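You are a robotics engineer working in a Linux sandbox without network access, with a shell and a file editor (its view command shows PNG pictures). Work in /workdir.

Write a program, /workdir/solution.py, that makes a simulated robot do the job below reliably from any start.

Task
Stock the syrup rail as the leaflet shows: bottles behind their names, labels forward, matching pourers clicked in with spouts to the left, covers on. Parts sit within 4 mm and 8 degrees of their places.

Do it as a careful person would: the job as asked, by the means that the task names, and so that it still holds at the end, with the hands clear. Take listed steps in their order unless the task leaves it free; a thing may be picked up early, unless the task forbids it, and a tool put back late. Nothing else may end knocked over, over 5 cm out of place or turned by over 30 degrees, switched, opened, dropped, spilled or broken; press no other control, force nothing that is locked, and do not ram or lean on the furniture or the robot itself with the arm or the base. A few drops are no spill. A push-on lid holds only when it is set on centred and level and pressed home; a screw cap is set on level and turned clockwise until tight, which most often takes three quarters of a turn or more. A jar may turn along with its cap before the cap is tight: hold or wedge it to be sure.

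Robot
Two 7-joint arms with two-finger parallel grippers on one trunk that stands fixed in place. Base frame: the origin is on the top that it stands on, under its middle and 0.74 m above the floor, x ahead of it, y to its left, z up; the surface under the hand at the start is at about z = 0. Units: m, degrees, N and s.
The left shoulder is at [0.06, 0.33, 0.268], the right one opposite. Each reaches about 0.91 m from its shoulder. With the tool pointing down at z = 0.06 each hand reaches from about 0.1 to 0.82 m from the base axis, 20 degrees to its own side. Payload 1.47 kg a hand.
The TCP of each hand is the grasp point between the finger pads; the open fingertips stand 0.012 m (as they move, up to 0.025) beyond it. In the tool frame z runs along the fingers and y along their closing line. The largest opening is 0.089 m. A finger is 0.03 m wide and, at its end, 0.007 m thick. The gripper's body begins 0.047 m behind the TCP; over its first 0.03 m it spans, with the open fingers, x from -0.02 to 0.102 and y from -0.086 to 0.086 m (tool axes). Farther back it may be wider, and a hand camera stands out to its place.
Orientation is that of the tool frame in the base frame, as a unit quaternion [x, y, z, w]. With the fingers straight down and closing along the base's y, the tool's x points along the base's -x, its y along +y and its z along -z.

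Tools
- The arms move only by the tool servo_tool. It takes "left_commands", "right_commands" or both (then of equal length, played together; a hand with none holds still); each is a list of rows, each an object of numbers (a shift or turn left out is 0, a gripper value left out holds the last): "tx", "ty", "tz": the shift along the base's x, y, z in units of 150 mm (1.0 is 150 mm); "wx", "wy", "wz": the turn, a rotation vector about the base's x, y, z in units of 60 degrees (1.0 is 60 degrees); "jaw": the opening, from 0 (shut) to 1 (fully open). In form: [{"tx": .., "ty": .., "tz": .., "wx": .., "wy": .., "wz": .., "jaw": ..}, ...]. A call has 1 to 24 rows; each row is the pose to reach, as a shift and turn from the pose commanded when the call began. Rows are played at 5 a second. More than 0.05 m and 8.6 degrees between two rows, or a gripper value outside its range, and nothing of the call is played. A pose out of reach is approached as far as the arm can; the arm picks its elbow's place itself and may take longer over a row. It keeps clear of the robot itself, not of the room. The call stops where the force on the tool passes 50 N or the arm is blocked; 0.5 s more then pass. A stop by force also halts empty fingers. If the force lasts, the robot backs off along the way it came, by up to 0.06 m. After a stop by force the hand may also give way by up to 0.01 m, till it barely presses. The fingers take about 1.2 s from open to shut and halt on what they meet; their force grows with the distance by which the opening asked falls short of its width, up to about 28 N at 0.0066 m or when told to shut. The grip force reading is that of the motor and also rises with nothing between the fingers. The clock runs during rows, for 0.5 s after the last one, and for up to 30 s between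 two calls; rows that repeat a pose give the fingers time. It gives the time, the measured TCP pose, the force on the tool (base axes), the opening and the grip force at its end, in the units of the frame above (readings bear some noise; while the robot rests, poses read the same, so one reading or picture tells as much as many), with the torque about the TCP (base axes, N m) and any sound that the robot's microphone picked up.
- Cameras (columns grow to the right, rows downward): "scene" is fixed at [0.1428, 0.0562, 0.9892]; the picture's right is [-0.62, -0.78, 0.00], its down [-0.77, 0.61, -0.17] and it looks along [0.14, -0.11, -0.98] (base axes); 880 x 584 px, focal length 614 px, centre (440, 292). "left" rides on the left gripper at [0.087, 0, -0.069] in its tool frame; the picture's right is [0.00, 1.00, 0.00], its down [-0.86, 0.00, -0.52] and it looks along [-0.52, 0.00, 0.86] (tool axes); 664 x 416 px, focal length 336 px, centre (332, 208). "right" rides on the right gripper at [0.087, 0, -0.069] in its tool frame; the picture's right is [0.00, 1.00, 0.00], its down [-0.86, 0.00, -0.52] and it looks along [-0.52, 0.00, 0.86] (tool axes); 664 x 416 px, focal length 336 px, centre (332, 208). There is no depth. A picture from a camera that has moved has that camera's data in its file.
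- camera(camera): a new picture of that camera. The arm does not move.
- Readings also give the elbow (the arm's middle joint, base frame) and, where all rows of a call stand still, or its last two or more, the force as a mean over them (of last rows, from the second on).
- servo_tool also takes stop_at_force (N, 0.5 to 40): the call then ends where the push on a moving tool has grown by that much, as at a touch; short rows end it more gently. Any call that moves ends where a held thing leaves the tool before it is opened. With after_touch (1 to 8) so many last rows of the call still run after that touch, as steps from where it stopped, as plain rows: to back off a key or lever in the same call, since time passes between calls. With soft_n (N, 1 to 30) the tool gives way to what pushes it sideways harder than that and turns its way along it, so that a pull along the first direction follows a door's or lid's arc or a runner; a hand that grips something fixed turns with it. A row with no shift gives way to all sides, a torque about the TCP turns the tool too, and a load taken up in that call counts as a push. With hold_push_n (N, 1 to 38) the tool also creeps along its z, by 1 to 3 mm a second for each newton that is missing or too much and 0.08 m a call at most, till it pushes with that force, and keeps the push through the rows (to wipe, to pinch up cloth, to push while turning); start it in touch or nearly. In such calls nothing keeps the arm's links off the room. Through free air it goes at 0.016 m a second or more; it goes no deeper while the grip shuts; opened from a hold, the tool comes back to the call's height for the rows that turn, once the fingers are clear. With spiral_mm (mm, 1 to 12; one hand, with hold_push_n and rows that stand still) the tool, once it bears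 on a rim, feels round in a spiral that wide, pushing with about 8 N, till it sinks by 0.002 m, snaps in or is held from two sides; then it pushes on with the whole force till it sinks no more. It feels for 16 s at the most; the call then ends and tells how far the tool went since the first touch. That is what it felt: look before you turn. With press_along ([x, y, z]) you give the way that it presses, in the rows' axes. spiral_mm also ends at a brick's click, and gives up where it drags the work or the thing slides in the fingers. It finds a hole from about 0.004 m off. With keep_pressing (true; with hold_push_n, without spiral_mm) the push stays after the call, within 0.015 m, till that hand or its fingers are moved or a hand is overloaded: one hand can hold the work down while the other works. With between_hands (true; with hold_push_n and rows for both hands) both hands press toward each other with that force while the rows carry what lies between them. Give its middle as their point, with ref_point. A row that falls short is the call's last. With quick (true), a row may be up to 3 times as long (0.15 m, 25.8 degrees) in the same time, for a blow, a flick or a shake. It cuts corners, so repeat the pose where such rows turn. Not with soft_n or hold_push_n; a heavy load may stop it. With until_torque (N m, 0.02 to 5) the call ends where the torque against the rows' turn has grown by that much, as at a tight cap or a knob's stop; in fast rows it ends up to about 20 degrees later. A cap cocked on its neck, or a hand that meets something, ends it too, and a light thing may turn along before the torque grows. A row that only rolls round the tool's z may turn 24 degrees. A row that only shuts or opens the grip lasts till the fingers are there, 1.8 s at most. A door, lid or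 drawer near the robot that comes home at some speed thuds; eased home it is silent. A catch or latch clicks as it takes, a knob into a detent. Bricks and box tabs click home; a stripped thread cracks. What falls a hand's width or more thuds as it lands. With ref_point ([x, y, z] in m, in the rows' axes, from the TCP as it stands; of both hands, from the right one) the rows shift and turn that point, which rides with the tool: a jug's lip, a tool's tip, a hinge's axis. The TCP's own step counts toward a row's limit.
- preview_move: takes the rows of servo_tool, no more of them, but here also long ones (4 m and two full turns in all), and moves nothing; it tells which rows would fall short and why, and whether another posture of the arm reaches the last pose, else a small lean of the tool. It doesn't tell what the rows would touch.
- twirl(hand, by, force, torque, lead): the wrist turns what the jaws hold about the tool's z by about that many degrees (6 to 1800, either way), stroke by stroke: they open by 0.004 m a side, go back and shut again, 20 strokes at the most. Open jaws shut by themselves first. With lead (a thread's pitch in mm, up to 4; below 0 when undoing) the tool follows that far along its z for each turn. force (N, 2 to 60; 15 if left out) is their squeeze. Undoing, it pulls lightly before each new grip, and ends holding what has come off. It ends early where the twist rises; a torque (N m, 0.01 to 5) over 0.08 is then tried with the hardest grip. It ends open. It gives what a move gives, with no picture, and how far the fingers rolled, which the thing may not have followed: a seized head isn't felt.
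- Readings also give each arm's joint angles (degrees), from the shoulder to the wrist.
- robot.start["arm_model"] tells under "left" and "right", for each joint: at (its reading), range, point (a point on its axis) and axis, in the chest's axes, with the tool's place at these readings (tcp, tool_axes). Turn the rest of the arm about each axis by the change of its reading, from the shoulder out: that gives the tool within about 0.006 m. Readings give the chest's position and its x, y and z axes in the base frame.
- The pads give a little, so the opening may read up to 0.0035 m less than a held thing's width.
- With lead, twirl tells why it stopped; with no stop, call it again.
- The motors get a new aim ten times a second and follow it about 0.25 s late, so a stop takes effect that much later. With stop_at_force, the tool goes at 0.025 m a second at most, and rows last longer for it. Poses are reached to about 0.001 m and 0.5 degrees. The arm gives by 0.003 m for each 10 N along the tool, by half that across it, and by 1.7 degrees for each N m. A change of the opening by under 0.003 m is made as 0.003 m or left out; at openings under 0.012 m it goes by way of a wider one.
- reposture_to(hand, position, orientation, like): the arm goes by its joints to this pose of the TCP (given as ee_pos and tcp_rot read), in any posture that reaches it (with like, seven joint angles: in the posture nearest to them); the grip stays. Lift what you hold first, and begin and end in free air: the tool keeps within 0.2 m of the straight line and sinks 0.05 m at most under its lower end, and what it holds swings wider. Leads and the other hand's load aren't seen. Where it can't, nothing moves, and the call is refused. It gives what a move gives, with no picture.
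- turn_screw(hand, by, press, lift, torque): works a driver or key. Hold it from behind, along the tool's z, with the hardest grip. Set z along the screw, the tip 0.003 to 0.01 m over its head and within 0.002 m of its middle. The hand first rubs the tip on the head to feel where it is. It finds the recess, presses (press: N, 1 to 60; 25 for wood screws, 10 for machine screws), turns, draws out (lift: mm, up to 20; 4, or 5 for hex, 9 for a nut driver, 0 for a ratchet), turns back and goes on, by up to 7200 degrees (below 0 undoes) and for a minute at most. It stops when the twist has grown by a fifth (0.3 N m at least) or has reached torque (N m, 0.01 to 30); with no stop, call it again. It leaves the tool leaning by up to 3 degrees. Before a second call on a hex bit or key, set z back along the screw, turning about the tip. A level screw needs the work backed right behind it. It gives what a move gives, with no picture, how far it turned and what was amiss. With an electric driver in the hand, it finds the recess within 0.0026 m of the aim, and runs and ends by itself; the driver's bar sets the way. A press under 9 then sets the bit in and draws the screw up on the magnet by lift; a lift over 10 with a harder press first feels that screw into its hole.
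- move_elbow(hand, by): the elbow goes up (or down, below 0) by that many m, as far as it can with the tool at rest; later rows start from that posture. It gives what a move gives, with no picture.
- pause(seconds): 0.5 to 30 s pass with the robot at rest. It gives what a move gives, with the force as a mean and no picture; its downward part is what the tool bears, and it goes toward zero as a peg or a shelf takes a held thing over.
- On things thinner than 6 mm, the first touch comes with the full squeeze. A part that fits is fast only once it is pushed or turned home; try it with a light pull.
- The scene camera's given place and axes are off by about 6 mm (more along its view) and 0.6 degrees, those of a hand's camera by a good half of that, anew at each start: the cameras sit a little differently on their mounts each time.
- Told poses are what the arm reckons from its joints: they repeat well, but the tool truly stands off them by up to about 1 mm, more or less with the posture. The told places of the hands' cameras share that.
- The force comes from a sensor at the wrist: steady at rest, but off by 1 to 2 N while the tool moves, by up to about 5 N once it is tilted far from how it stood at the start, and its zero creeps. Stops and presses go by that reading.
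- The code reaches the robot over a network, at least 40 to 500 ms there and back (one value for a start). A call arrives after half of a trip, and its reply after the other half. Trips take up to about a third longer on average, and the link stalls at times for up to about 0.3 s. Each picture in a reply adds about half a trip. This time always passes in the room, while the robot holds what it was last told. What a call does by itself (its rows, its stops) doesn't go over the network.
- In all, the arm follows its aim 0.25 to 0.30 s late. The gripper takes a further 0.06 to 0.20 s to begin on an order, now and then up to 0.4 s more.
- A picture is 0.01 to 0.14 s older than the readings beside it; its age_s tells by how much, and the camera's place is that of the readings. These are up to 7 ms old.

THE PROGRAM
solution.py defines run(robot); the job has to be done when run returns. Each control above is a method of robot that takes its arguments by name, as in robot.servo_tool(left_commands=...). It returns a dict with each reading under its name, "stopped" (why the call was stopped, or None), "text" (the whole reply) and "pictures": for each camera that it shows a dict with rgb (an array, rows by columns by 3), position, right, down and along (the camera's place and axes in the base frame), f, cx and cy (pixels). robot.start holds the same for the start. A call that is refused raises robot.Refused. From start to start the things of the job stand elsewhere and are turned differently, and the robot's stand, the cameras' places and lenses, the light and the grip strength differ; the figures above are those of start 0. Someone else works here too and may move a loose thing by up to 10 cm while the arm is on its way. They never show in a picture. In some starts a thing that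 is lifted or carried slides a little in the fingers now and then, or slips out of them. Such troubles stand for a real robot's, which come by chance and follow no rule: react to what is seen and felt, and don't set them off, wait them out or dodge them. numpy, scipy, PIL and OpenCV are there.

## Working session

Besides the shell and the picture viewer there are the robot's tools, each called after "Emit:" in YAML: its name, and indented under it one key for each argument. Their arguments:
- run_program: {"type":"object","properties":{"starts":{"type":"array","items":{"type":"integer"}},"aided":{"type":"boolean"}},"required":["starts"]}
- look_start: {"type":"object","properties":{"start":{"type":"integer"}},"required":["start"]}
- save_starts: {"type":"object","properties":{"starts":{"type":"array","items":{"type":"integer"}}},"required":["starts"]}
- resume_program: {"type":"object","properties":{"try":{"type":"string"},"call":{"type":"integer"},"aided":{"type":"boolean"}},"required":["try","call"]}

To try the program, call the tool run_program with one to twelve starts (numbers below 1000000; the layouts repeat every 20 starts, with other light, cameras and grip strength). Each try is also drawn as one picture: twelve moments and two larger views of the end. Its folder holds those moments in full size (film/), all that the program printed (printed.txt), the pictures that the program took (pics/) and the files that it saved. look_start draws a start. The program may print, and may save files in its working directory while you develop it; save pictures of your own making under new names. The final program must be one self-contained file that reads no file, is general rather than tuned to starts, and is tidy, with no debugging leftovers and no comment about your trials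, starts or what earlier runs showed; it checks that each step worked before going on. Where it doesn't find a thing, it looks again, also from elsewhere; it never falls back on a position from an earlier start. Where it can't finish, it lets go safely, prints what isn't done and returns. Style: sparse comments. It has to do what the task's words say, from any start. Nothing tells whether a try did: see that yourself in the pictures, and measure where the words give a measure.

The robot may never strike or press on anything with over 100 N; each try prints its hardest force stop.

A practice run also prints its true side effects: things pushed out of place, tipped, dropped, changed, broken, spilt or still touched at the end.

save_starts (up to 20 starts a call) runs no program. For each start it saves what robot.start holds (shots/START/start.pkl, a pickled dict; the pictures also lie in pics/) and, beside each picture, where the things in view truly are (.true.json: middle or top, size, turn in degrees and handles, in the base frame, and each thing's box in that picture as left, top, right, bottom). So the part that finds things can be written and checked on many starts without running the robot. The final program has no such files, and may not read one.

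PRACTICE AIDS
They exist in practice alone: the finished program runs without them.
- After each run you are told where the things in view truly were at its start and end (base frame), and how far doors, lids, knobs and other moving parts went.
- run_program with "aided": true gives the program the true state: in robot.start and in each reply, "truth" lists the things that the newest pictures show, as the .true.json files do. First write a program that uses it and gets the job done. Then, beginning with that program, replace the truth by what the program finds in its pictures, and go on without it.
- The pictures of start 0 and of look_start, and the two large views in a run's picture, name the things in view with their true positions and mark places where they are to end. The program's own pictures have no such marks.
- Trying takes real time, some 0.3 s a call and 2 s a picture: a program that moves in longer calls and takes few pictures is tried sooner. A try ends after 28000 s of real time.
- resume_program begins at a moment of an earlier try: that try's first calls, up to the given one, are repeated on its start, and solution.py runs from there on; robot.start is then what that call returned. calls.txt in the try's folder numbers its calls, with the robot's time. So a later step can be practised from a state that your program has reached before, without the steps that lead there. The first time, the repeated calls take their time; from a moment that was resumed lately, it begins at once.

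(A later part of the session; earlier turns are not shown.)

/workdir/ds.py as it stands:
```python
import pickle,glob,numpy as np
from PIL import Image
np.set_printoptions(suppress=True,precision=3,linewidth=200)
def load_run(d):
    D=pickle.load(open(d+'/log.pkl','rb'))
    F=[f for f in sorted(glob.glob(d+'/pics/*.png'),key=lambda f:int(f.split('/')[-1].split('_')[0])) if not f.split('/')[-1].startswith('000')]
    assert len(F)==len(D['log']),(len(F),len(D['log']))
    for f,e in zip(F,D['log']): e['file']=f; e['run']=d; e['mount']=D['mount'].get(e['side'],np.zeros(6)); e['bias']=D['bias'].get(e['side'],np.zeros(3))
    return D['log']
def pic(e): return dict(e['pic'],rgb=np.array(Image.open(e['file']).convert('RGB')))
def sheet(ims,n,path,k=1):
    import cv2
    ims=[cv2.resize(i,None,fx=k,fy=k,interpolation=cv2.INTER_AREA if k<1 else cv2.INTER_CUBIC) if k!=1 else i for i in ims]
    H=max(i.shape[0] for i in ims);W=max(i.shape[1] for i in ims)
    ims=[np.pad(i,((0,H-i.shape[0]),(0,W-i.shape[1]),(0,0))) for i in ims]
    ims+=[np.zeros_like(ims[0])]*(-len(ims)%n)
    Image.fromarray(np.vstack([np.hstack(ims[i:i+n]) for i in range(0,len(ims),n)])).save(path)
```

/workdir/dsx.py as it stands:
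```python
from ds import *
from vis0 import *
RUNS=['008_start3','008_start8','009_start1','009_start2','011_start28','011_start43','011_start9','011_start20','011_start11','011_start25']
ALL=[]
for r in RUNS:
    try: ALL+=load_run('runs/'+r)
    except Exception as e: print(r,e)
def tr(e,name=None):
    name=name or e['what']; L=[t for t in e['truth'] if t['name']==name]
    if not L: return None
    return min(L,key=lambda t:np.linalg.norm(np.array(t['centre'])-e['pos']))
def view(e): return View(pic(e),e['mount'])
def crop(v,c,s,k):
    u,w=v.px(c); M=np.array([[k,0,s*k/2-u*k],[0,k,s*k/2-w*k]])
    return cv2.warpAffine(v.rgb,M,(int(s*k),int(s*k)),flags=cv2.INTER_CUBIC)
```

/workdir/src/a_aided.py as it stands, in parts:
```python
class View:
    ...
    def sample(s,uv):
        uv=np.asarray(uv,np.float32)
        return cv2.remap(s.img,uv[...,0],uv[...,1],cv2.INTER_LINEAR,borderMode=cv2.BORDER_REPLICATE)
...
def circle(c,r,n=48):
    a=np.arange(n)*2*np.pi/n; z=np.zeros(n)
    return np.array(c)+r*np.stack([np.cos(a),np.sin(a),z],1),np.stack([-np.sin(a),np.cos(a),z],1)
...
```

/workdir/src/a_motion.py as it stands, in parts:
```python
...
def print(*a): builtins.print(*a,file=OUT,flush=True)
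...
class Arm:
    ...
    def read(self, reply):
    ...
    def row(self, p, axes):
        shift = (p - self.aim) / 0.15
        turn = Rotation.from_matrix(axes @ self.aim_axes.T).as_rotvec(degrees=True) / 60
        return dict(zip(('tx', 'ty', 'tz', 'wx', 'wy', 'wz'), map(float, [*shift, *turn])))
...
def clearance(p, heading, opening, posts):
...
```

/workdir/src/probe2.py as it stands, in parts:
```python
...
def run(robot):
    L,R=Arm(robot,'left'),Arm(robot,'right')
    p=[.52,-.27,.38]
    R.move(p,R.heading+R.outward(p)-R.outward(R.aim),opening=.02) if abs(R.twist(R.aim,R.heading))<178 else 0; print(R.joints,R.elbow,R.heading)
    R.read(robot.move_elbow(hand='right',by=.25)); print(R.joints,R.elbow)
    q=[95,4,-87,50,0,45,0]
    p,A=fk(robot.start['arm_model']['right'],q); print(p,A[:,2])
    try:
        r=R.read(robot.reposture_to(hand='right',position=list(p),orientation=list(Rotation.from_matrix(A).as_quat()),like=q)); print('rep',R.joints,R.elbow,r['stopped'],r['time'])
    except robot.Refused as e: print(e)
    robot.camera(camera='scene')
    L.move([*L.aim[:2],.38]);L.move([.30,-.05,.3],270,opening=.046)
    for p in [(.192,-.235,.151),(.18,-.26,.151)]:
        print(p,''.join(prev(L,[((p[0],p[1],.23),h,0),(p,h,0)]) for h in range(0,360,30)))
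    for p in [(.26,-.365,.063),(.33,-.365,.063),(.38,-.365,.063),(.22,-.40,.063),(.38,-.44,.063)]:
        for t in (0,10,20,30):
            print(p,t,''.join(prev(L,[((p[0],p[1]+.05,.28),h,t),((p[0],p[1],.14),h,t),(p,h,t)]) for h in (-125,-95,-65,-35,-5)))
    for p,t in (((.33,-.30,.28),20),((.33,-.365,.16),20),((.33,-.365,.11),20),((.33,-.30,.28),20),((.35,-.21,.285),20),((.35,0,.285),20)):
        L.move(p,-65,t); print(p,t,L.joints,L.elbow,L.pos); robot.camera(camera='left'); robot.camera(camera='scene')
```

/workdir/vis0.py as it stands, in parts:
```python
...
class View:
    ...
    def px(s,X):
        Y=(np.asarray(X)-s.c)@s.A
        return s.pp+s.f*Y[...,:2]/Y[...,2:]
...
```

View /workdir/v/a.png

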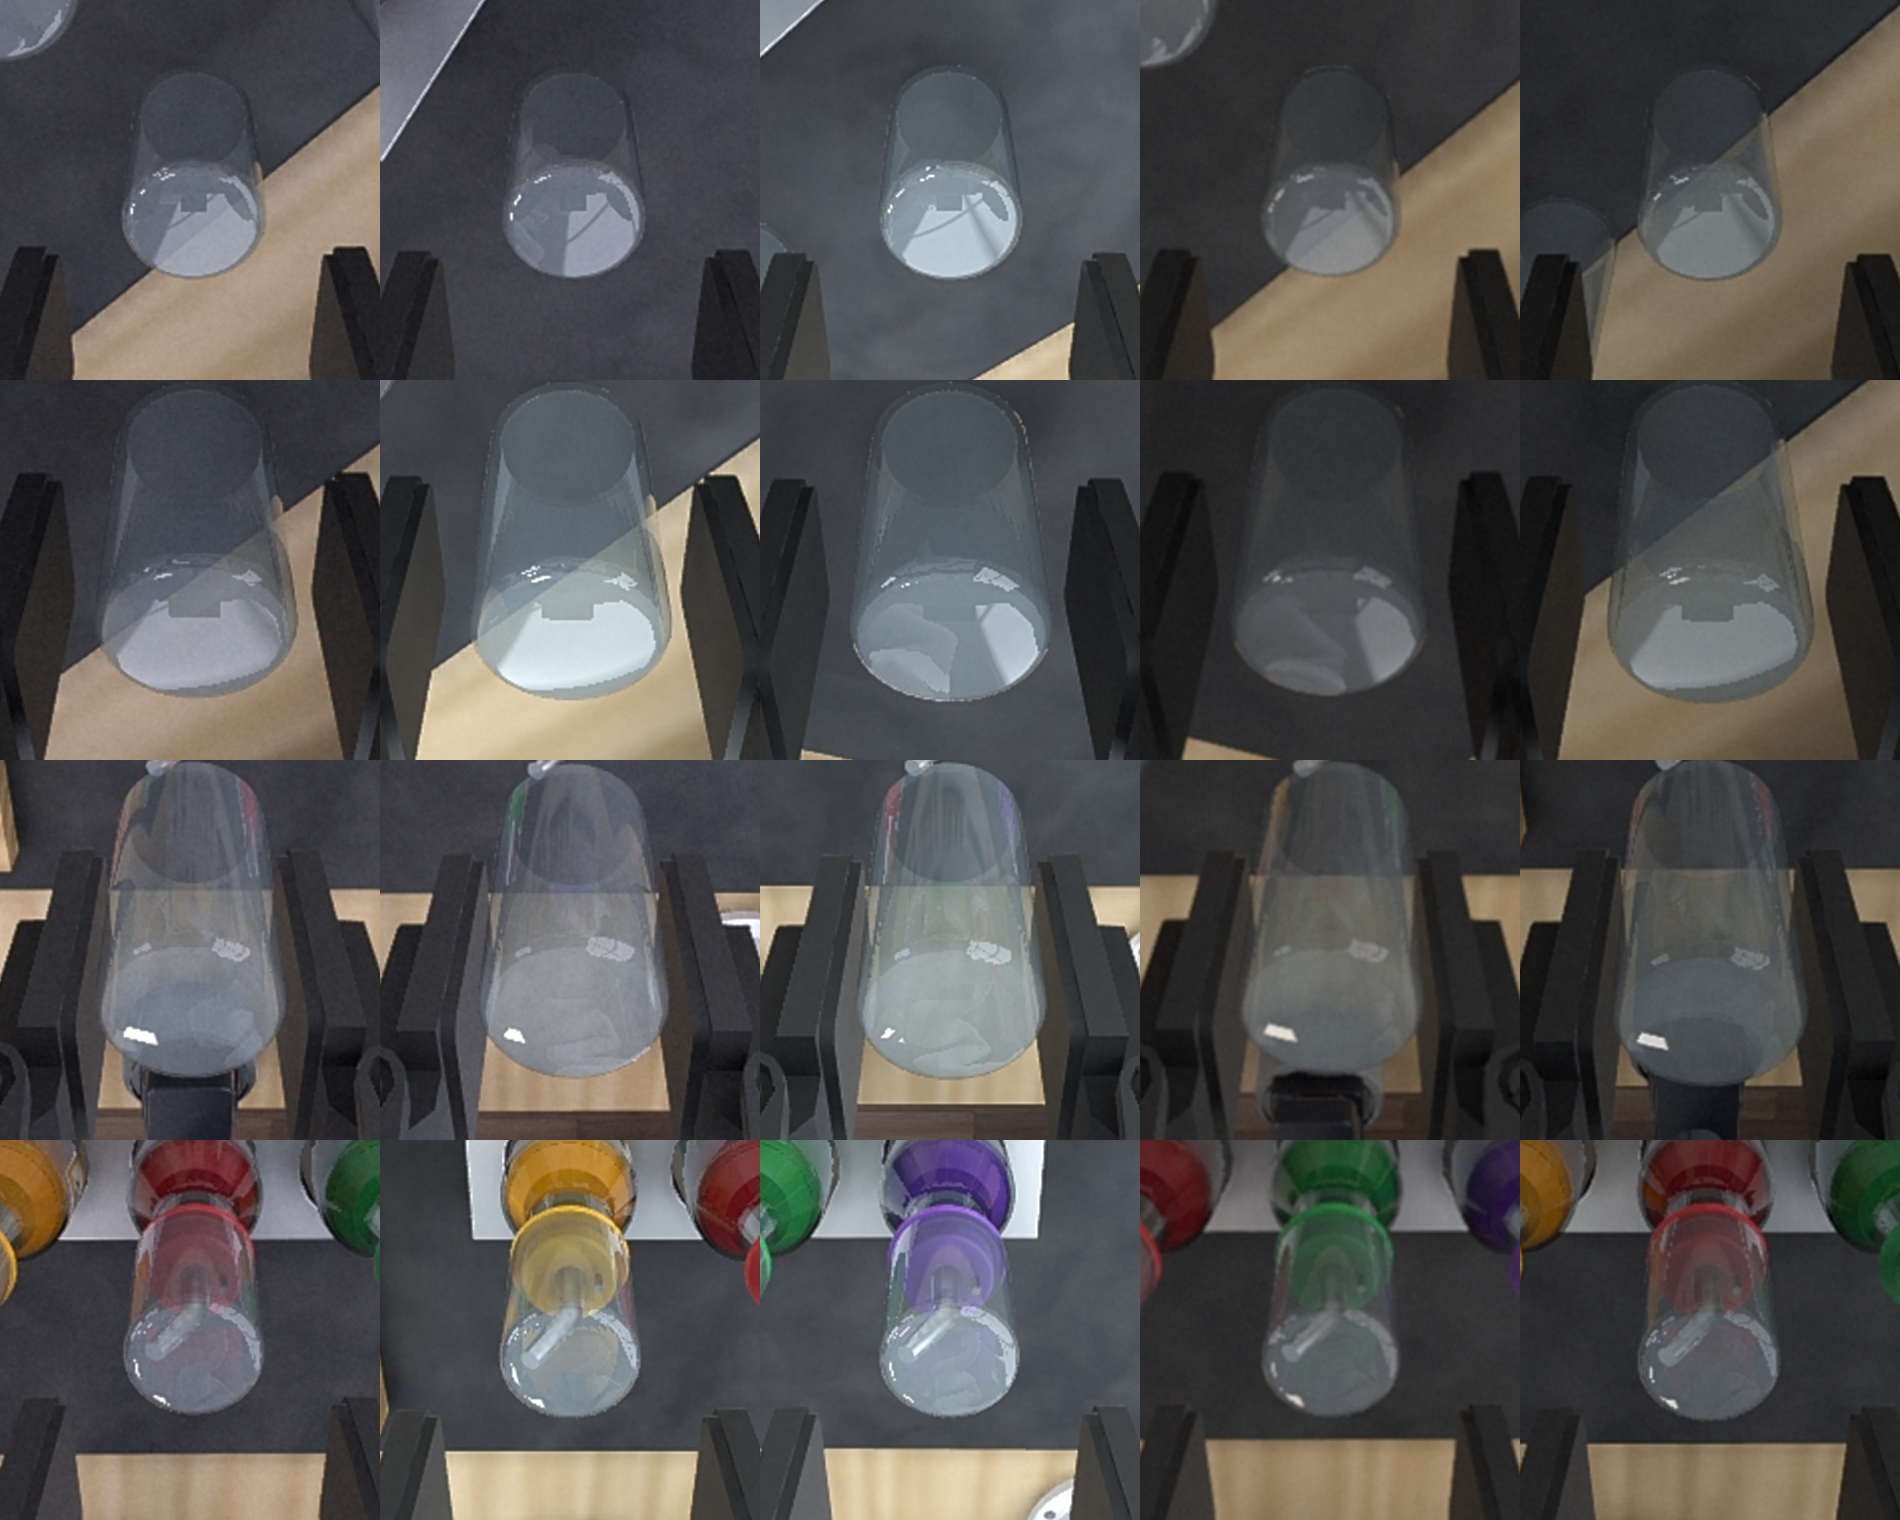

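View /workdir/v/b.png

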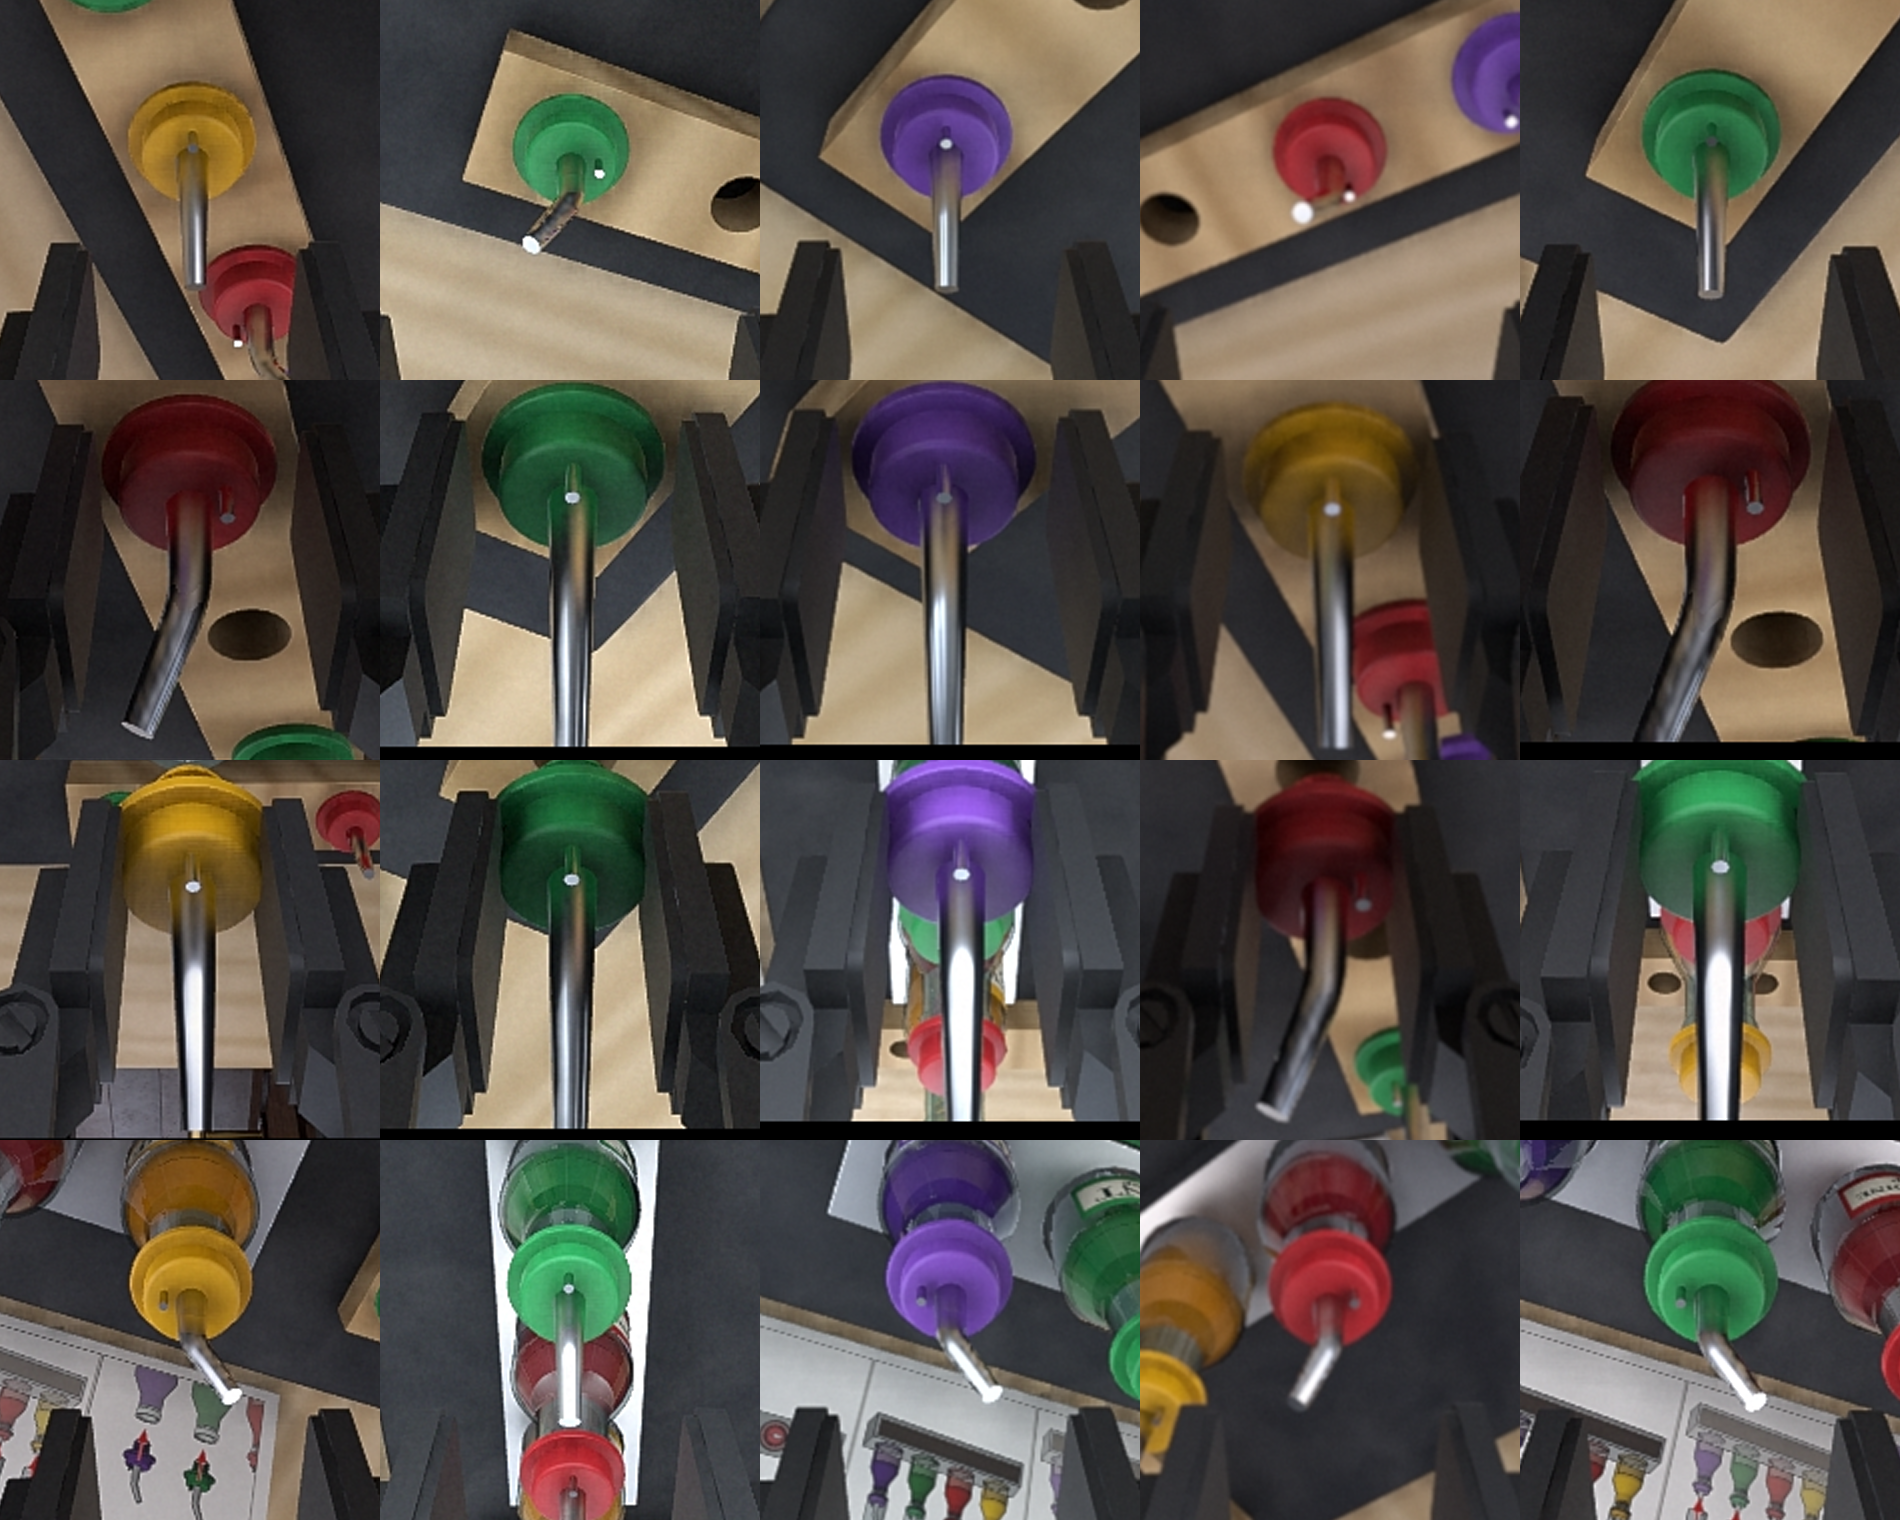

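```bash
cd /workdir; cat > t2.py <<'E'
from dsx import *
from collections import defaultdict
S=defaultdict(list)
def hsv(c): return cv2.cvtColor(np.float32(c).reshape(1,-1,3)/255,cv2.COLOR_RGB2HSV)[0]
for e in ALL:
    if e['tag'] not in('first','cal','over','p_over','b_hover','p_hover'): continue
    v=view(e)
    for t in e['truth']:
        c=np.array(t['centre'])+e['bias']; n=t['name']
        if 'bottle' in n: X=circle([*c[:2],t['foot_top_z'][0]+.08],.016,12)[0]
        elif n.endswith('pourer'): X=circle([*c[:2],t['foot_top_z'][0]+.025],.012,12)[0]
        elif n=='pourer block': X=np.array([[c[0]+k,c[1]+j,.034] for k in(-.058,0,.058) for j in(-.015,.015)])
        elif n=='black prep board': X=np.array([[c[0]+k,c[1]+j,0] for k in(-.19,) for j in(-.15,-.1,.1,.15)])
        else: continue
        p=v.px(X)
        if (p<5).any() or (p[:,0]>659).any() or (p[:,1]>270).any(): continue
        S[n].append(hsv(np.median(v.sample(p[None])[0],0))[0])
for n,L in S.items():
    L=np.array(L); 
    if 'red' in n or 'gren' in n: L[:,0]=(L[:,0]+180)%360-180
    print(n,len(L),*[np.percentile(L[:,k],[2,10,50,90,98]).round(2) for k in range(3)])
ims=[pic(e)['rgb'] for e in ALL if e['tag']=='first']+[pic(e)['rgb'] for e in ALL if e['tag']=='c_over'][:2]
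sheet(ims,3,'v/a.png',.9)
E
python3 t2.py
```

```text
small honey bottle 84 [30.27 32.49 35.41 38.65 39.54] [0.56 0.66 0.72 0.75 0.77] [0.46 0.48 0.54 0.63 0.69]
small grenadine bottle 91 [-8.14 -6.09 -2.96  2.12  6.31] [0.41 0.44 0.56 0.63 0.65] [0.31 0.35 0.39 0.47 0.51]
small mint bottle 92 [126.34 129.15 138.04 143.41 147.58] [0.32 0.36 0.47 0.55 0.65] [0.25 0.3  0.36 0.42 0.46]
small violet bottle 89 [239.87 251.73 258.66 263.93 268.42] [0.29 0.35 0.45 0.51 0.56] [0.27 0.31 0.38 0.44 0.47]
yellow pourer 111 [37.91 39.08 41.28 43.54 43.94] [0.67 0.7  0.75 0.79 0.82] [0.55 0.59 0.65 0.76 0.81]
red pourer 131 [-4.45 -3.63 -1.73  1.62  2.57] [0.6  0.62 0.66 0.7  0.72] [0.44 0.49 0.55 0.63 0.67]
green pourer 146 [133.08 135.25 139.3  142.5  145.51] [0.49 0.51 0.55 0.59 0.61] [0.36 0.41 0.46 0.54 0.57]
purple pourer 155 [260.2  261.97 265.56 269.83 276.46] [0.41 0.47 0.52 0.55 0.58] [0.38 0.41 0.52 0.6  0.66]
black prep board 19 [29.16 30.35 37.39 46.19 47.54] [0.19 0.22 0.27 0.31 0.32] [0.38 0.41 0.61 0.77 0.84]
pourer block 129 [30.97 32.11 35.34 38.38 39.04] [0.3  0.31 0.35 0.38 0.38] [0.59 0.62 0.7  0.78 0.87]
```

View /workdir/v/a.png

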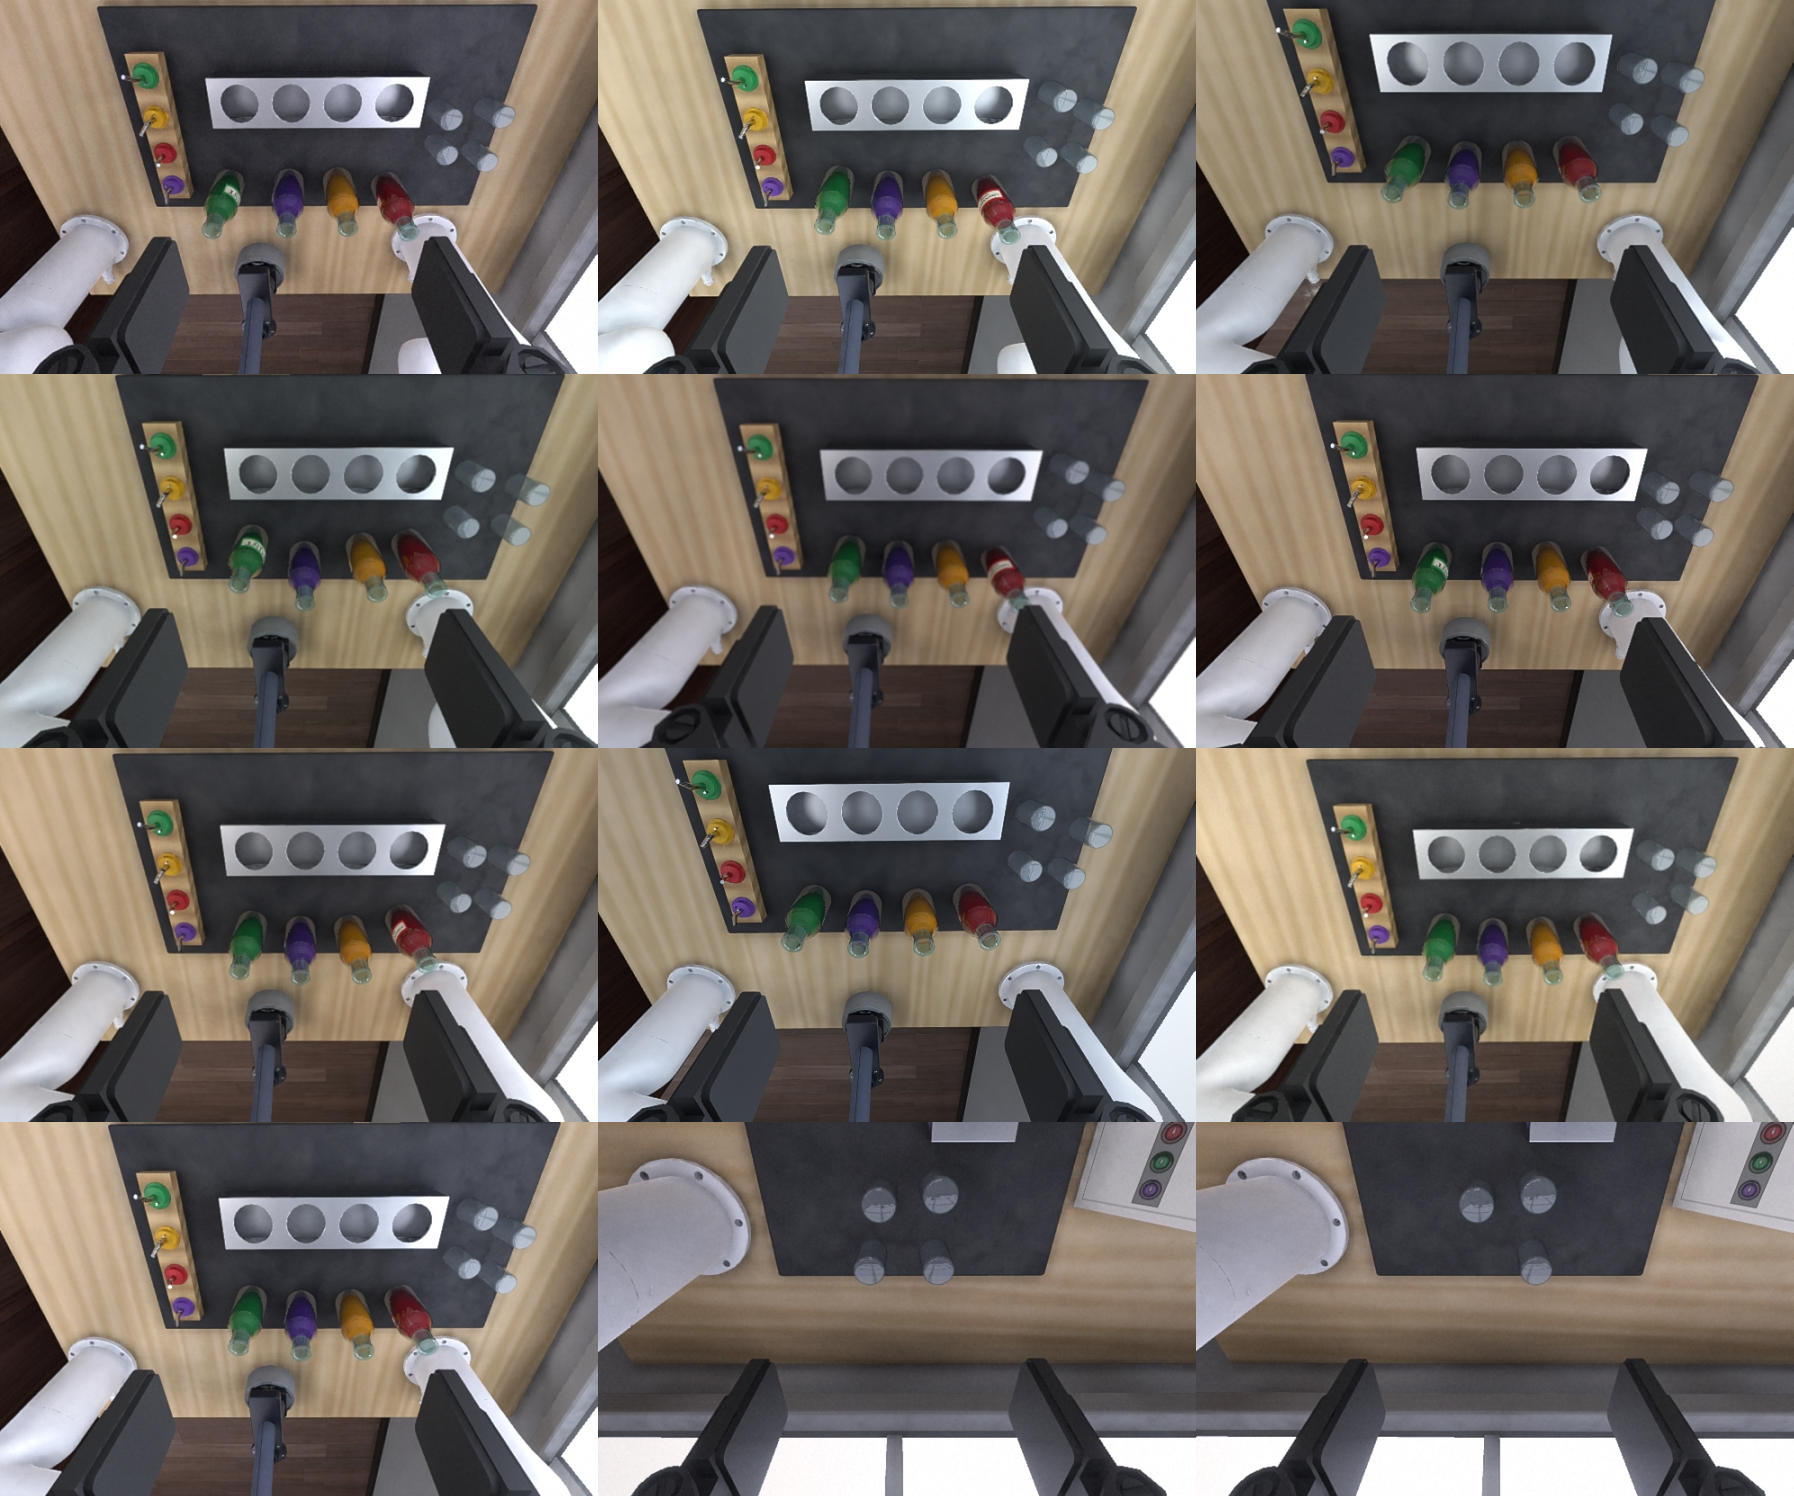

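```bash
cd /workdir; cat > src/v1.py <<'E'
"""Stock the syrup rail: bottles, then pourers, then covers, all with the left hand.

Lengths are in metres, angles in degrees. A thing's place is the middle of its foot.
"""
from collections import namedtuple

import cv2
import numpy as np
from scipy.optimize import least_squares
from scipy.spatial.transform import Rotation

UP = np.array([0.0, 0.0, 1.0])
BOARD_TOP = 0.012
RAIL_TOP, RAIL_FLOOR = 0.062, 0.020
RAIL_LENGTH, RAIL_WIDTH = 0.2922, 0.0679
HOLE_RADIUS, HOLE_PITCH = 0.0259, 0.070

# Hue, hue tolerance and least saturation of each syrup and its pourer, in the leaflet's order.
SYRUPS = {'honey': (38, 16, 0.54), 'grenadine': (-2, 18, 0.36),
          'mint': (138, 35, 0.26), 'violet': (262, 30, 0.26)}

# rims: (radius, height, half-angle of the arc that faces the camera); walls: (radius, from, to);
# tint: (radius, height) of rings that show the syrup's colour; bulk: (radius, top) for clearance.
Shape = namedtuple('Shape', 'name rims walls tint bulk')
BOTTLE = Shape('bottle',
               rims=[(0.01375, 0.1362, 180), (0.00925, 0.136, 180), (0.025, 0.003, 75)],
               walls=[(0.025, 0.008, 0.055)],
               tint=[(0.019, 0.088), (0.019, 0.078), (0.008, 0.05)],
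               bulk=[(0.025, 0.1), (0.014, 0.136)])
POURER = Shape('pourer',
               rims=[(0.0176, 0.0205, 120), (0.01325, 0.0298, 150)],
               walls=[],
               tint=[(0.015, 0.0205), (0.009, 0.03)],
               bulk=[(0.018, 0.03), (0.0125, 0.07)])
COVER = Shape('cover',
              rims=[(0.0157, 0.0507, 180), (0.0152, 0.0005, 90)],
              walls=[(0.015, 0.005, 0.04)],
              tint=[],
              bulk=[(0.0175, 0.054)])


def wrap(angle):
    return (angle + 180.0) % 360.0 - 180.0


def unit(angle):
    angle = np.radians(angle)
    return np.stack([np.cos(angle), np.sin(angle), np.zeros_like(angle)], axis=-1)


def bearing(vector):
    return float(np.degrees(np.arctan2(vector[1], vector[0])))


def apart(a, b):
    return np.linalg.norm((np.asarray(a) - b)[..., :2], axis=-1)


def ramp(value, low, high):
    return np.clip((value - low) / (high - low), 0.0, 1.0)


def arc(centre, radius, angles):
    return centre + radius * unit(angles), unit(angles + 90)


def segment(a, b, count):
    shares = (np.arange(count)[:, None] + 0.5) / count
    return a + (b - a) * shares, np.tile((b - a) / np.linalg.norm(b - a), (count, 1))


def joined(curves):
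    return tuple(np.vstack(part) for part in zip(*curves))


def grid(centre, reach, step, yreach=None):
    xs, ys = (np.arange(-round(r / step), round(r / step) + 1) * step for r in (reach, yreach or reach))
    return centre + np.stack(np.meshgrid(xs, ys, [0.0], indexing='ij'), axis=-1).reshape(-1, 3)


class View:
    """A picture with its camera, whose told place is corrected by a mount error."""

    def __init__(self, picture, mount):
        u, _, v = np.linalg.svd(np.column_stack([picture['right'], picture['down'], picture['along']]))
        self.told = np.array(picture['position'], float), u @ v
        self.focal = picture['f']
        self.middle = np.array([picture['cx'], picture['cy']]) - 0.5
        self.remount(mount)

        self.image = cv2.GaussianBlur(picture['rgb'].astype(np.float32), (0, 0), 0.8)
        self.size = np.array(self.image.shape[1::-1])
        gx, gy = (cv2.Sobel(self.image, cv2.CV_32F, *order, scale=0.25) for order in ((1, 0), (0, 1)))
        xx, yy, xy = (cv2.GaussianBlur(g.sum(axis=2), (0, 0), 0.7) for g in (gx * gx, gy * gy, gx * gy))
        self.grain = max(1.5, float(np.sqrt(np.percentile(xx + yy, 25))))
        self.grain_field = None
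        self.sharp = np.dstack([xx - yy, 2 * xy]) / (xx + yy + (2.5 * self.grain) ** 2)[..., None]
        self.soft = cv2.GaussianBlur(self.sharp, (0, 0), 1.2)

        hue, self.saturation, value = cv2.split(cv2.cvtColor(self.image / 255, cv2.COLOR_RGB2HSV))
        self.tints = np.dstack([ramp(-abs(wrap(hue - middle)), -spread - 6, -spread + 6)
                                * ramp(self.saturation, least - 0.07, least + 0.07) * ramp(value, 0.06, 0.14)
                                for middle, spread, least in SYRUPS.values()]).astype(np.float32)

    def remount(self, mount):
        position, axes = self.told
        self.position = position + axes @ mount[:3]
        self.axes = axes @ Rotation.from_rotvec(mount[3:]).as_matrix()

    def pixels(self, points):
        local = (points - self.position) @ self.axes
        return self.middle + self.focal * local[..., :2] / np.maximum(local[..., 2:], 1e-3)

    def shows(self, points, border=4):
        pixels = self.pixels(points)
        return np.all((pixels > border) & (pixels < self.size - 1 - border), axis=-1)

    def sample(self, layer, pixels):
        flat = pixels.reshape(-1, 2).astype(np.float32)
        padded = np.pad(flat, ((0, -len(flat) % 1024), (0, 0))).reshape(-1, 1024, 2)
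        values = cv2.remap(layer, padded, None, cv2.INTER_LINEAR)
        return values.reshape(-1, *layer.shape[2:])[:len(flat)].reshape(pixels.shape[:-1] + layer.shape[2:])

    def frame(self, points, tangents):
        """Pixels of curve points, and the curve's normals there."""
        pixels = self.pixels(points)
        along = self.pixels(points + 1e-4 * tangents) - pixels
        return pixels, along[..., ::-1] * [-1, 1] / (np.linalg.norm(along, axis=-1, keepdims=True) + 1e-12)

    def agreement(self, points, tangents, soft=False):
        """1 where an edge runs along the curve, -1 where one crosses it, 0 where there is none."""
        pixels, normals = self.frame(points, tangents)
        field = self.sample(self.soft if soft else self.sharp, pixels)
        x, y = normals[..., 0], normals[..., 1]
        return field[..., 0] * (x * x - y * y) + field[..., 1] * 2 * x * y

    def edges(self, points, tangents, window):
        """The strongest edge within so many pixels across each curve point, its normal and weight."""
        pixels, normals = self.frame(points, tangents)
        offsets = np.arange(-window - 1, window + 1.01, 0.5)
        across = pixels[:, None] + normals[:, None] * offsets[:, None]
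        along = (normals[:, ::-1] * [1, -1])[:, None]
        profile = sum(self.sample(self.image, across + k * along) for k in range(-2, 3)) / 5
        slope = 2 * np.linalg.norm(profile[:, 2:] - profile[:, :-2], axis=2)
        best = np.argmax(slope[:, 1:-1], axis=1) + 1
        before, peak, after = (slope[np.arange(len(best)), best + k] for k in (-1, 0, 1))
        shift = offsets[best + 1] + 0.25 * (before - after) / np.minimum(before - 2 * peak + after, -1e-6)
        clear = (peak >= np.maximum(before, after)) & self.shows(points, window + 4)
        weight = clear * ramp(peak, self.grain, 4 * self.grain)
        return pixels + normals * np.where(clear, shift, 0)[:, None], normals, weight


def snap(views, curves, guess, windows, prior=0.0):
    """Adjust parameters till curves(view, parameters) lie on the edges that the views show."""
    value = guess = np.array(guess, float)
    for window in windows:
        found = [view.edges(*curves(view, value), window) for view in views]

        def misses(trial):
            parts = [prior * (trial - guess)]
            for view, (pixels, normals, weight) in zip(views, found):
                points = curves(view, trial)[0]
                parts.append(((view.pixels(points) - pixels) * normals).sum(axis=1) * weight)
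            return np.concatenate(parts)

        value = least_squares(misses, value, loss='cauchy', f_scale=window / 4, x_scale=1e-3, max_nfev=20).x
    return value


def outline(shape, view, foot, spacing=7.5):
    facing = bearing(view.position - foot)
    curves = [arc(foot + height * UP, radius, facing + np.arange(spacing / 2 - half, half, spacing))
              for radius, height, half in shape.rims]
    for radius, low, high in shape.walls:
        half = np.degrees(np.arccos(min(1.0, radius / apart(view.position, foot))))
        for side in (foot + radius * unit(facing + half), foot + radius * unit(facing - half)):
            curves.append(segment(side + low * UP, side + high * UP, int(90 / spacing)))
    return joined(curves)


def likeness(views, shape, feet, soft=False):
    """How well the shape's outline fits at each of several feet that lie close together."""
    feet = np.atleast_2d(feet)
    middle, total = feet.mean(axis=0), 0.0
    for view in views:
        points, tangents = outline(shape, view, middle)
        total = total + view.agreement(points + (feet - middle)[:, None], tangents, soft).mean(axis=1)
    return total / len(views)


def locate(views, shape, near, reach, depths=(0.0,), free_height=True):
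    """The shape's foot within reach of a guess, and how well it fits there."""
    feet = np.vstack([grid(near + depth * UP, reach, 0.0007) for depth in depths])
    foot = feet[np.argmax(likeness(views, shape, feet))]
    foot = snap(views, lambda view, at: outline(shape, view, at), foot, (2.5, 1.5),
                prior=np.array([1, 1, 300 if free_height else 3e4]))
    return foot, float(likeness(views, shape, foot)[0])
E
cat > dsx.py <<'E'
from ds import *
import cv2,time
exec(open('src/v1.py').read())
import os
if os.path.exists('src/v2.py'): exec(open('src/v2.py').read())
RUNS=['008_start3','008_start8','009_start1','009_start2','011_start28','011_start43','011_start9','011_start20','011_start11','011_start25']
ALL=[]
for r in RUNS:
    try: ALL+=load_run('runs/'+r)
    except Exception as e: print(r,e)
def tr(e,name=None):
    name=name or e['what'] or 'dust cover'; L=[t for t in e['truth'] if t['name']==name]
    if not L: return None
    return min(L,key=lambda t:np.linalg.norm(np.array(t['centre'])-e['pos']))
def foot(e,t):
    return np.array([*t['centre'][:2],t['foot_top_z'][0]])+e['bias']
def view(e): return View(pic(e),e['mount'])
def crop(v,c,s,k,pts=None):
    u,w=v.pixels(c); M=np.array([[k,0,s*k/2-u*k],[0,k,s*k/2-w*k]])
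    im=np.uint8(np.clip(cv2.warpAffine(v.image,M,(int(s*k),int(s*k)),flags=cv2.INTER_CUBIC),0,255))
    if pts is not None:
        for p in v.pixels(pts)@M[:,:2].T+M[:,2]: cv2.circle(im,(int(round(p[0])),int(round(p[1]))),1,(255,0,255),-1)
    return im
def groups(tags):
    G=[];cur=[]
    for e in ALL:
        if e['tag'] in tags and (not cur or (cur[-1]['what'],cur[-1]['run'])==(e['what'],e['run'])): cur.append(e)
        else:
            if cur: G.append(cur)
            cur=[e] if e['tag'] in tags else []
    return G
E
cat > t.py <<'E'
from dsx import *
rng=np.random.default_rng(0)
for k,S in (('b',BOTTLE),('p',POURER),('c',COVER)):
    R=[];t0=time.time();gr=[]
    for g in groups((k+'_hover',k+'_around')):
        if len(g)!=3: continue
        T=[tr(e) for e in g]
        if not all(T) or np.ptp([t['centre'] for t in T],axis=0).max()>.002: continue
        f=foot(g[1],T[1]); V=[view(e) for e in g]; gr.append(V[0].grain); row=[]
        for vs in (V[:1],V[1:2],V[2:],V[:2],V):
            p,s=locate(vs,S,f+[*rng.uniform(-.005,.005,2),0],.009,(0,-.012))
            d=(p-f)*1e3; A=g[2]['axes']; row.append([d@A[:,0],d@A[:,1],d[2],s])
        far=max(likeness(V[:2],S,grid(f+.03*unit(a),.009,.001)).max() for a in (0,120,240)); row.append([0,0,0,far])
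        R.append(row)
    R=np.array(R); print(k,len(R),time.time()-t0,np.percentile(gr,[0,50,100]))
    for i in range(6): print('  mean',R[:,i].mean(0),'sd',R[:,i].std(0),'min',R[:,i].min(0),'max',R[:,i].max(0))
    print('  around-hovers',(R[:,2]-R[:,3]).mean(0),(R[:,2]-R[:,3]).std(0),abs(R[:,2]-R[:,3]).max(0))
E
python3 t.py
```

```text
b 36 31.50435972213745 [1.652 2.132 3.05 ]
  mean [0.06  0.1   0.353 0.787] sd [0.304 0.312 0.754 0.035] min [-0.485 -0.633 -0.834  0.729] max [1.152 0.658 2.028 0.856]
  mean [0.041 0.124 0.345 0.776] sd [0.3   0.384 0.587 0.034] min [-0.458 -0.968 -0.617  0.691] max [0.613 0.854 1.456 0.833]
  mean [-0.06   0.164  0.114  0.696] sd [0.293 0.421 0.503 0.058] min [-0.525 -0.662 -0.699  0.612] max [0.538 1.146 0.991 0.834]
  mean [0.078 0.12  0.417 0.779] sd [0.293 0.328 0.622 0.025] min [-0.47  -0.744 -0.753  0.711] max [0.983 0.796 2.02  0.819]
  mean [0.045 0.138 0.312 0.748] sd [0.268 0.364 0.493 0.029] min [-0.457 -0.754 -0.671  0.68 ] max [0.843 0.887 1.378 0.821]
  mean [0.    0.    0.    0.175] sd [0.    0.    0.    0.041] min [0.    0.    0.    0.114] max [0.    0.    0.    0.272]
  around-hovers [-0.138  0.043 -0.302 -0.083] [0.339 0.165 0.533 0.056] [0.885 0.404 1.543 0.185]
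p 32 16.496053457260132 [1.5   1.909 2.919]
  mean [-0.016 -0.115 -0.69   0.904] sd [0.401 0.642 0.785 0.017] min [-1.062 -1.458 -3.258  0.865] max [0.79  1.038 0.566 0.929]
  mean [-0.356 -0.02  -0.551  0.927] sd [0.514 0.466 0.399 0.014] min [-1.409 -0.96  -1.275  0.896] max [0.498 0.721 0.242 0.956]
  mean [ 0.061 -0.025 -0.089  0.779] sd [1.001 0.463 0.797 0.049] min [-2.079 -1.12  -1.924  0.697] max [2.257 0.8   1.188 0.868]
  mean [ 0.004 -0.012  0.052  0.914] sd [0.388 0.432 0.624 0.015] min [-1.018 -0.958 -1.334  0.869] max [0.806 0.64  1.632 0.94 ]
  mean [-0.009 -0.015 -0.064  0.867] sd [0.383 0.405 0.493 0.023] min [-0.976 -0.954 -1.076  0.814] max [0.84  0.679 0.918 0.906]
  mean [0.    0.    0.    0.173] sd [0.    0.    0.    0.032] min [0.    0.    0.    0.098] max [0.    0.    0.    0.238]
  around-hovers [ 0.057 -0.013 -0.14  -0.135] [1.04  0.205 1.07  0.047] [2.494 0.635 3.556 0.214]
c 16 10.75174617767334 [1.764 1.864 2.709]
  mean [-0.741 -1.471 -4.522  0.84 ] sd [1.247 1.181 2.479 0.047] min [ -5.443  -4.365 -10.858   0.748] max [-0.039  0.224 -1.615  0.915]
  mean [-0.86  -0.065 -1.968  0.841] sd [1.549 1.031 2.904 0.05 ] min [ -6.622  -3.609 -12.982   0.731] max [0.55  0.963 0.01  0.921]
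  mean [-0.793 -0.076 -1.206  0.763] sd [1.651 0.968 3.063 0.052] min [ -6.896  -3.245 -12.888   0.681] max [0.307 1.217 0.61  0.865]
  mean [-0.539 -0.101 -1.495  0.838] sd [1.543 0.947 2.925 0.049] min [ -6.485  -3.457 -12.635   0.735] max [0.121 0.762 0.201 0.918]
  mean [-0.552 -0.077 -1.168  0.813] sd [1.602 0.972 3.068 0.046] min [ -6.732  -3.427 -12.963   0.731] max [0.064 0.905 0.385 0.898]
  mean [0.    0.    0.    0.225] sd [0.    0.    0.    0.055] min [0.    0.    0.    0.135] max [0.    0.    0.    0.308]
  around-hovers [-0.254  0.025  0.289 -0.075] [0.553 0.332 0.564 0.033] [2.004 0.755 1.387 0.16 ]
```

```bash
cd /workdir; cat > t.py <<'E'
from dsx import *
from scipy.ndimage import maximum_filter
ims=[]
for k,S,H0,H,R0,Rm in (('p',POURER,.012,.036,.010,.02),('c',COVER,-.005,.06,.012,.02),('b',BOTTLE,.125,.142,.007,.016)):
    r=np.arange(R0,Rm,.0001); z=np.arange(H0,H,(H-H0)/110); acc=np.zeros((4,len(z),len(r))); n=0
    for g in groups((k+'_hover',k+'_around')):
        if len(g)!=3 or (k=='c' and '011' in g[0]['run']): continue
        T=[tr(e) for e in g]
        if not all(T) or np.ptp([t['centre'] for t in T],axis=0).max()>.002: continue
        f=foot(g[1],T[1]); V=[view(e) for e in g]
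        c,s=locate(V,S,f,.002,free_height=False)
        for v in V:
            a0=bearing(v.position-c); a=a0+(np.arange(24)+.5)*15; ca=np.cos(np.radians(a-a0))
            X=c+r[None,:,None,None]*unit(a)+z[:,None,None,None]*UP
            p,nn=v.frame(X,unit(a+90)); s=np.linalg.norm(v.sample(v.image,p+.6*nn)-v.sample(v.image,p-.6*nn),axis=-1)
            s=s/(s.max(axis=(0,1))+3)
            acc[0]+=s.mean(-1); acc[1]+=s[...,ca>.3].mean(-1); acc[2]+=s[...,ca<-.3].mean(-1); acc[3]+=s[...,abs(ca)<.3].mean(-1); n+=1
    for q in range(4):
        A=acc[q]/n
        im=cv2.applyColorMap(np.uint8(np.clip(A[::-1]/.8,0,1)*255),cv2.COLORMAP_INFERNO)[...,::-1]; im=cv2.resize(im,(440,440),interpolation=cv2.INTER_NEAREST)
        for x in np.arange(np.ceil(R0*1e3),Rm*1e3,1): cv2.putText(im,'|%d'%x,(int((x/1e3-R0)/(Rm-R0)*440),435),0,.4,(0,255,0))
        for x in np.arange(0,H*1e3,2 if H-H0<.03 else 5): cv2.putText(im,'_%d'%x,(0,int(440-(x/1e3-H0)/(H-H0)*440)),0,.4,(0,255,0))
        ims.append(im)
        pk=np.argwhere((A==maximum_filter(A,(7,7)))&(A>.15)); pk=sorted(pk,key=lambda i:-A[tuple(i)])[:6]
        print(k,q,[(round(r[j]*1e3,2),round(z[i]*1e3,1),round(A[i,j],2)) for i,j in pk])
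sheet(ims,4,'v/a.png')
E
python3 t.py 2>&1 | sed 's/np.float64//g'
```

```text
p 0 [((17.7), (19.9), (0.46)), ((13.2), (29.9), (0.4)), ((14.8), (33.8), (0.25)), ((15.3), (27.3), (0.22)), ((17.2), (29.9), (0.19)), ((13.6), (22.3), (0.19))]
p 1 [((17.2), (18.5), (0.69)), ((12.8), (29.0), (0.43)), ((13.5), (22.0), (0.23)), ((17.6), (31.2), (0.21)), ((18.7), (33.8), (0.19)), ((11.4), (12.4), (0.17))]
p 2 [((13.4), (29.7), (0.4)), ((19.9), (23.6), (0.22)), ((19.4), (27.7), (0.19)), ((18.1), (29.2), (0.19)), ((16.2), (32.7), (0.18)), ((13.7), (34.9), (0.17))]
p 3 [((17.3), (21.2), (0.51)), ((13.3), (29.7), (0.35)), ((13.1), (32.3), (0.33)), ((13.5), (24.4), (0.31)), ((12.9), (35.3), (0.3)), ((16.6), (35.6), (0.21))]
c 0 [((14.9), (51.7), (0.5)), ((15.1), (0.3), (0.16))]
c 1 [((14.8), (51.7), (0.46)), ((16.4), (57.6), (0.35)), ((14.9), (59.4), (0.23)), ((15.1), (0.3), (0.21))]
c 2 [((14.9), (51.7), (0.58)), ((16.5), (22.2), (0.15)), ((16.9), (21.6), (0.15)), ((19.4), (31.6), (0.15))]
c 3 [((14.7), (52.9), (0.43)), ((14.9), (42.9), (0.36)), ((12.5), (55.9), (0.24)), ((15.2), (3.9), (0.21)), ((14.9), (15.1), (0.19)), ((12.1), (44.0), (0.18))]
b 0 [((13.9), (136.4), (0.46)), ((9.3), (135.5), (0.43)), ((10.1), (136.7), (0.32)), ((11.7), (139.8), (0.26)), ((12.5), (138.8), (0.24)), ((11.5), (131.8), (0.24))]
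b 1 [((9.3), (135.5), (0.46)), ((13.8), (136.3), (0.44)), ((15.7), (141.7), (0.26)), ((10.5), (129.8), (0.22)), ((9.5), (141.8), (0.21)), ((10.7), (141.8), (0.21))]
b 2 [((14.0), (136.3), (0.49)), ((9.4), (135.2), (0.39)), ((10.4), (136.3), (0.29)), ((7.0), (141.5), (0.26)), ((15.9), (125.0), (0.23)), ((15.9), (127.6), (0.21))]
b 3 [((9.2), (136.1), (0.47)), ((13.9), (136.3), (0.44)), ((10.2), (137.2), (0.28)), ((9.8), (141.8), (0.16)), ((9.1), (126.5), (0.16))]
```

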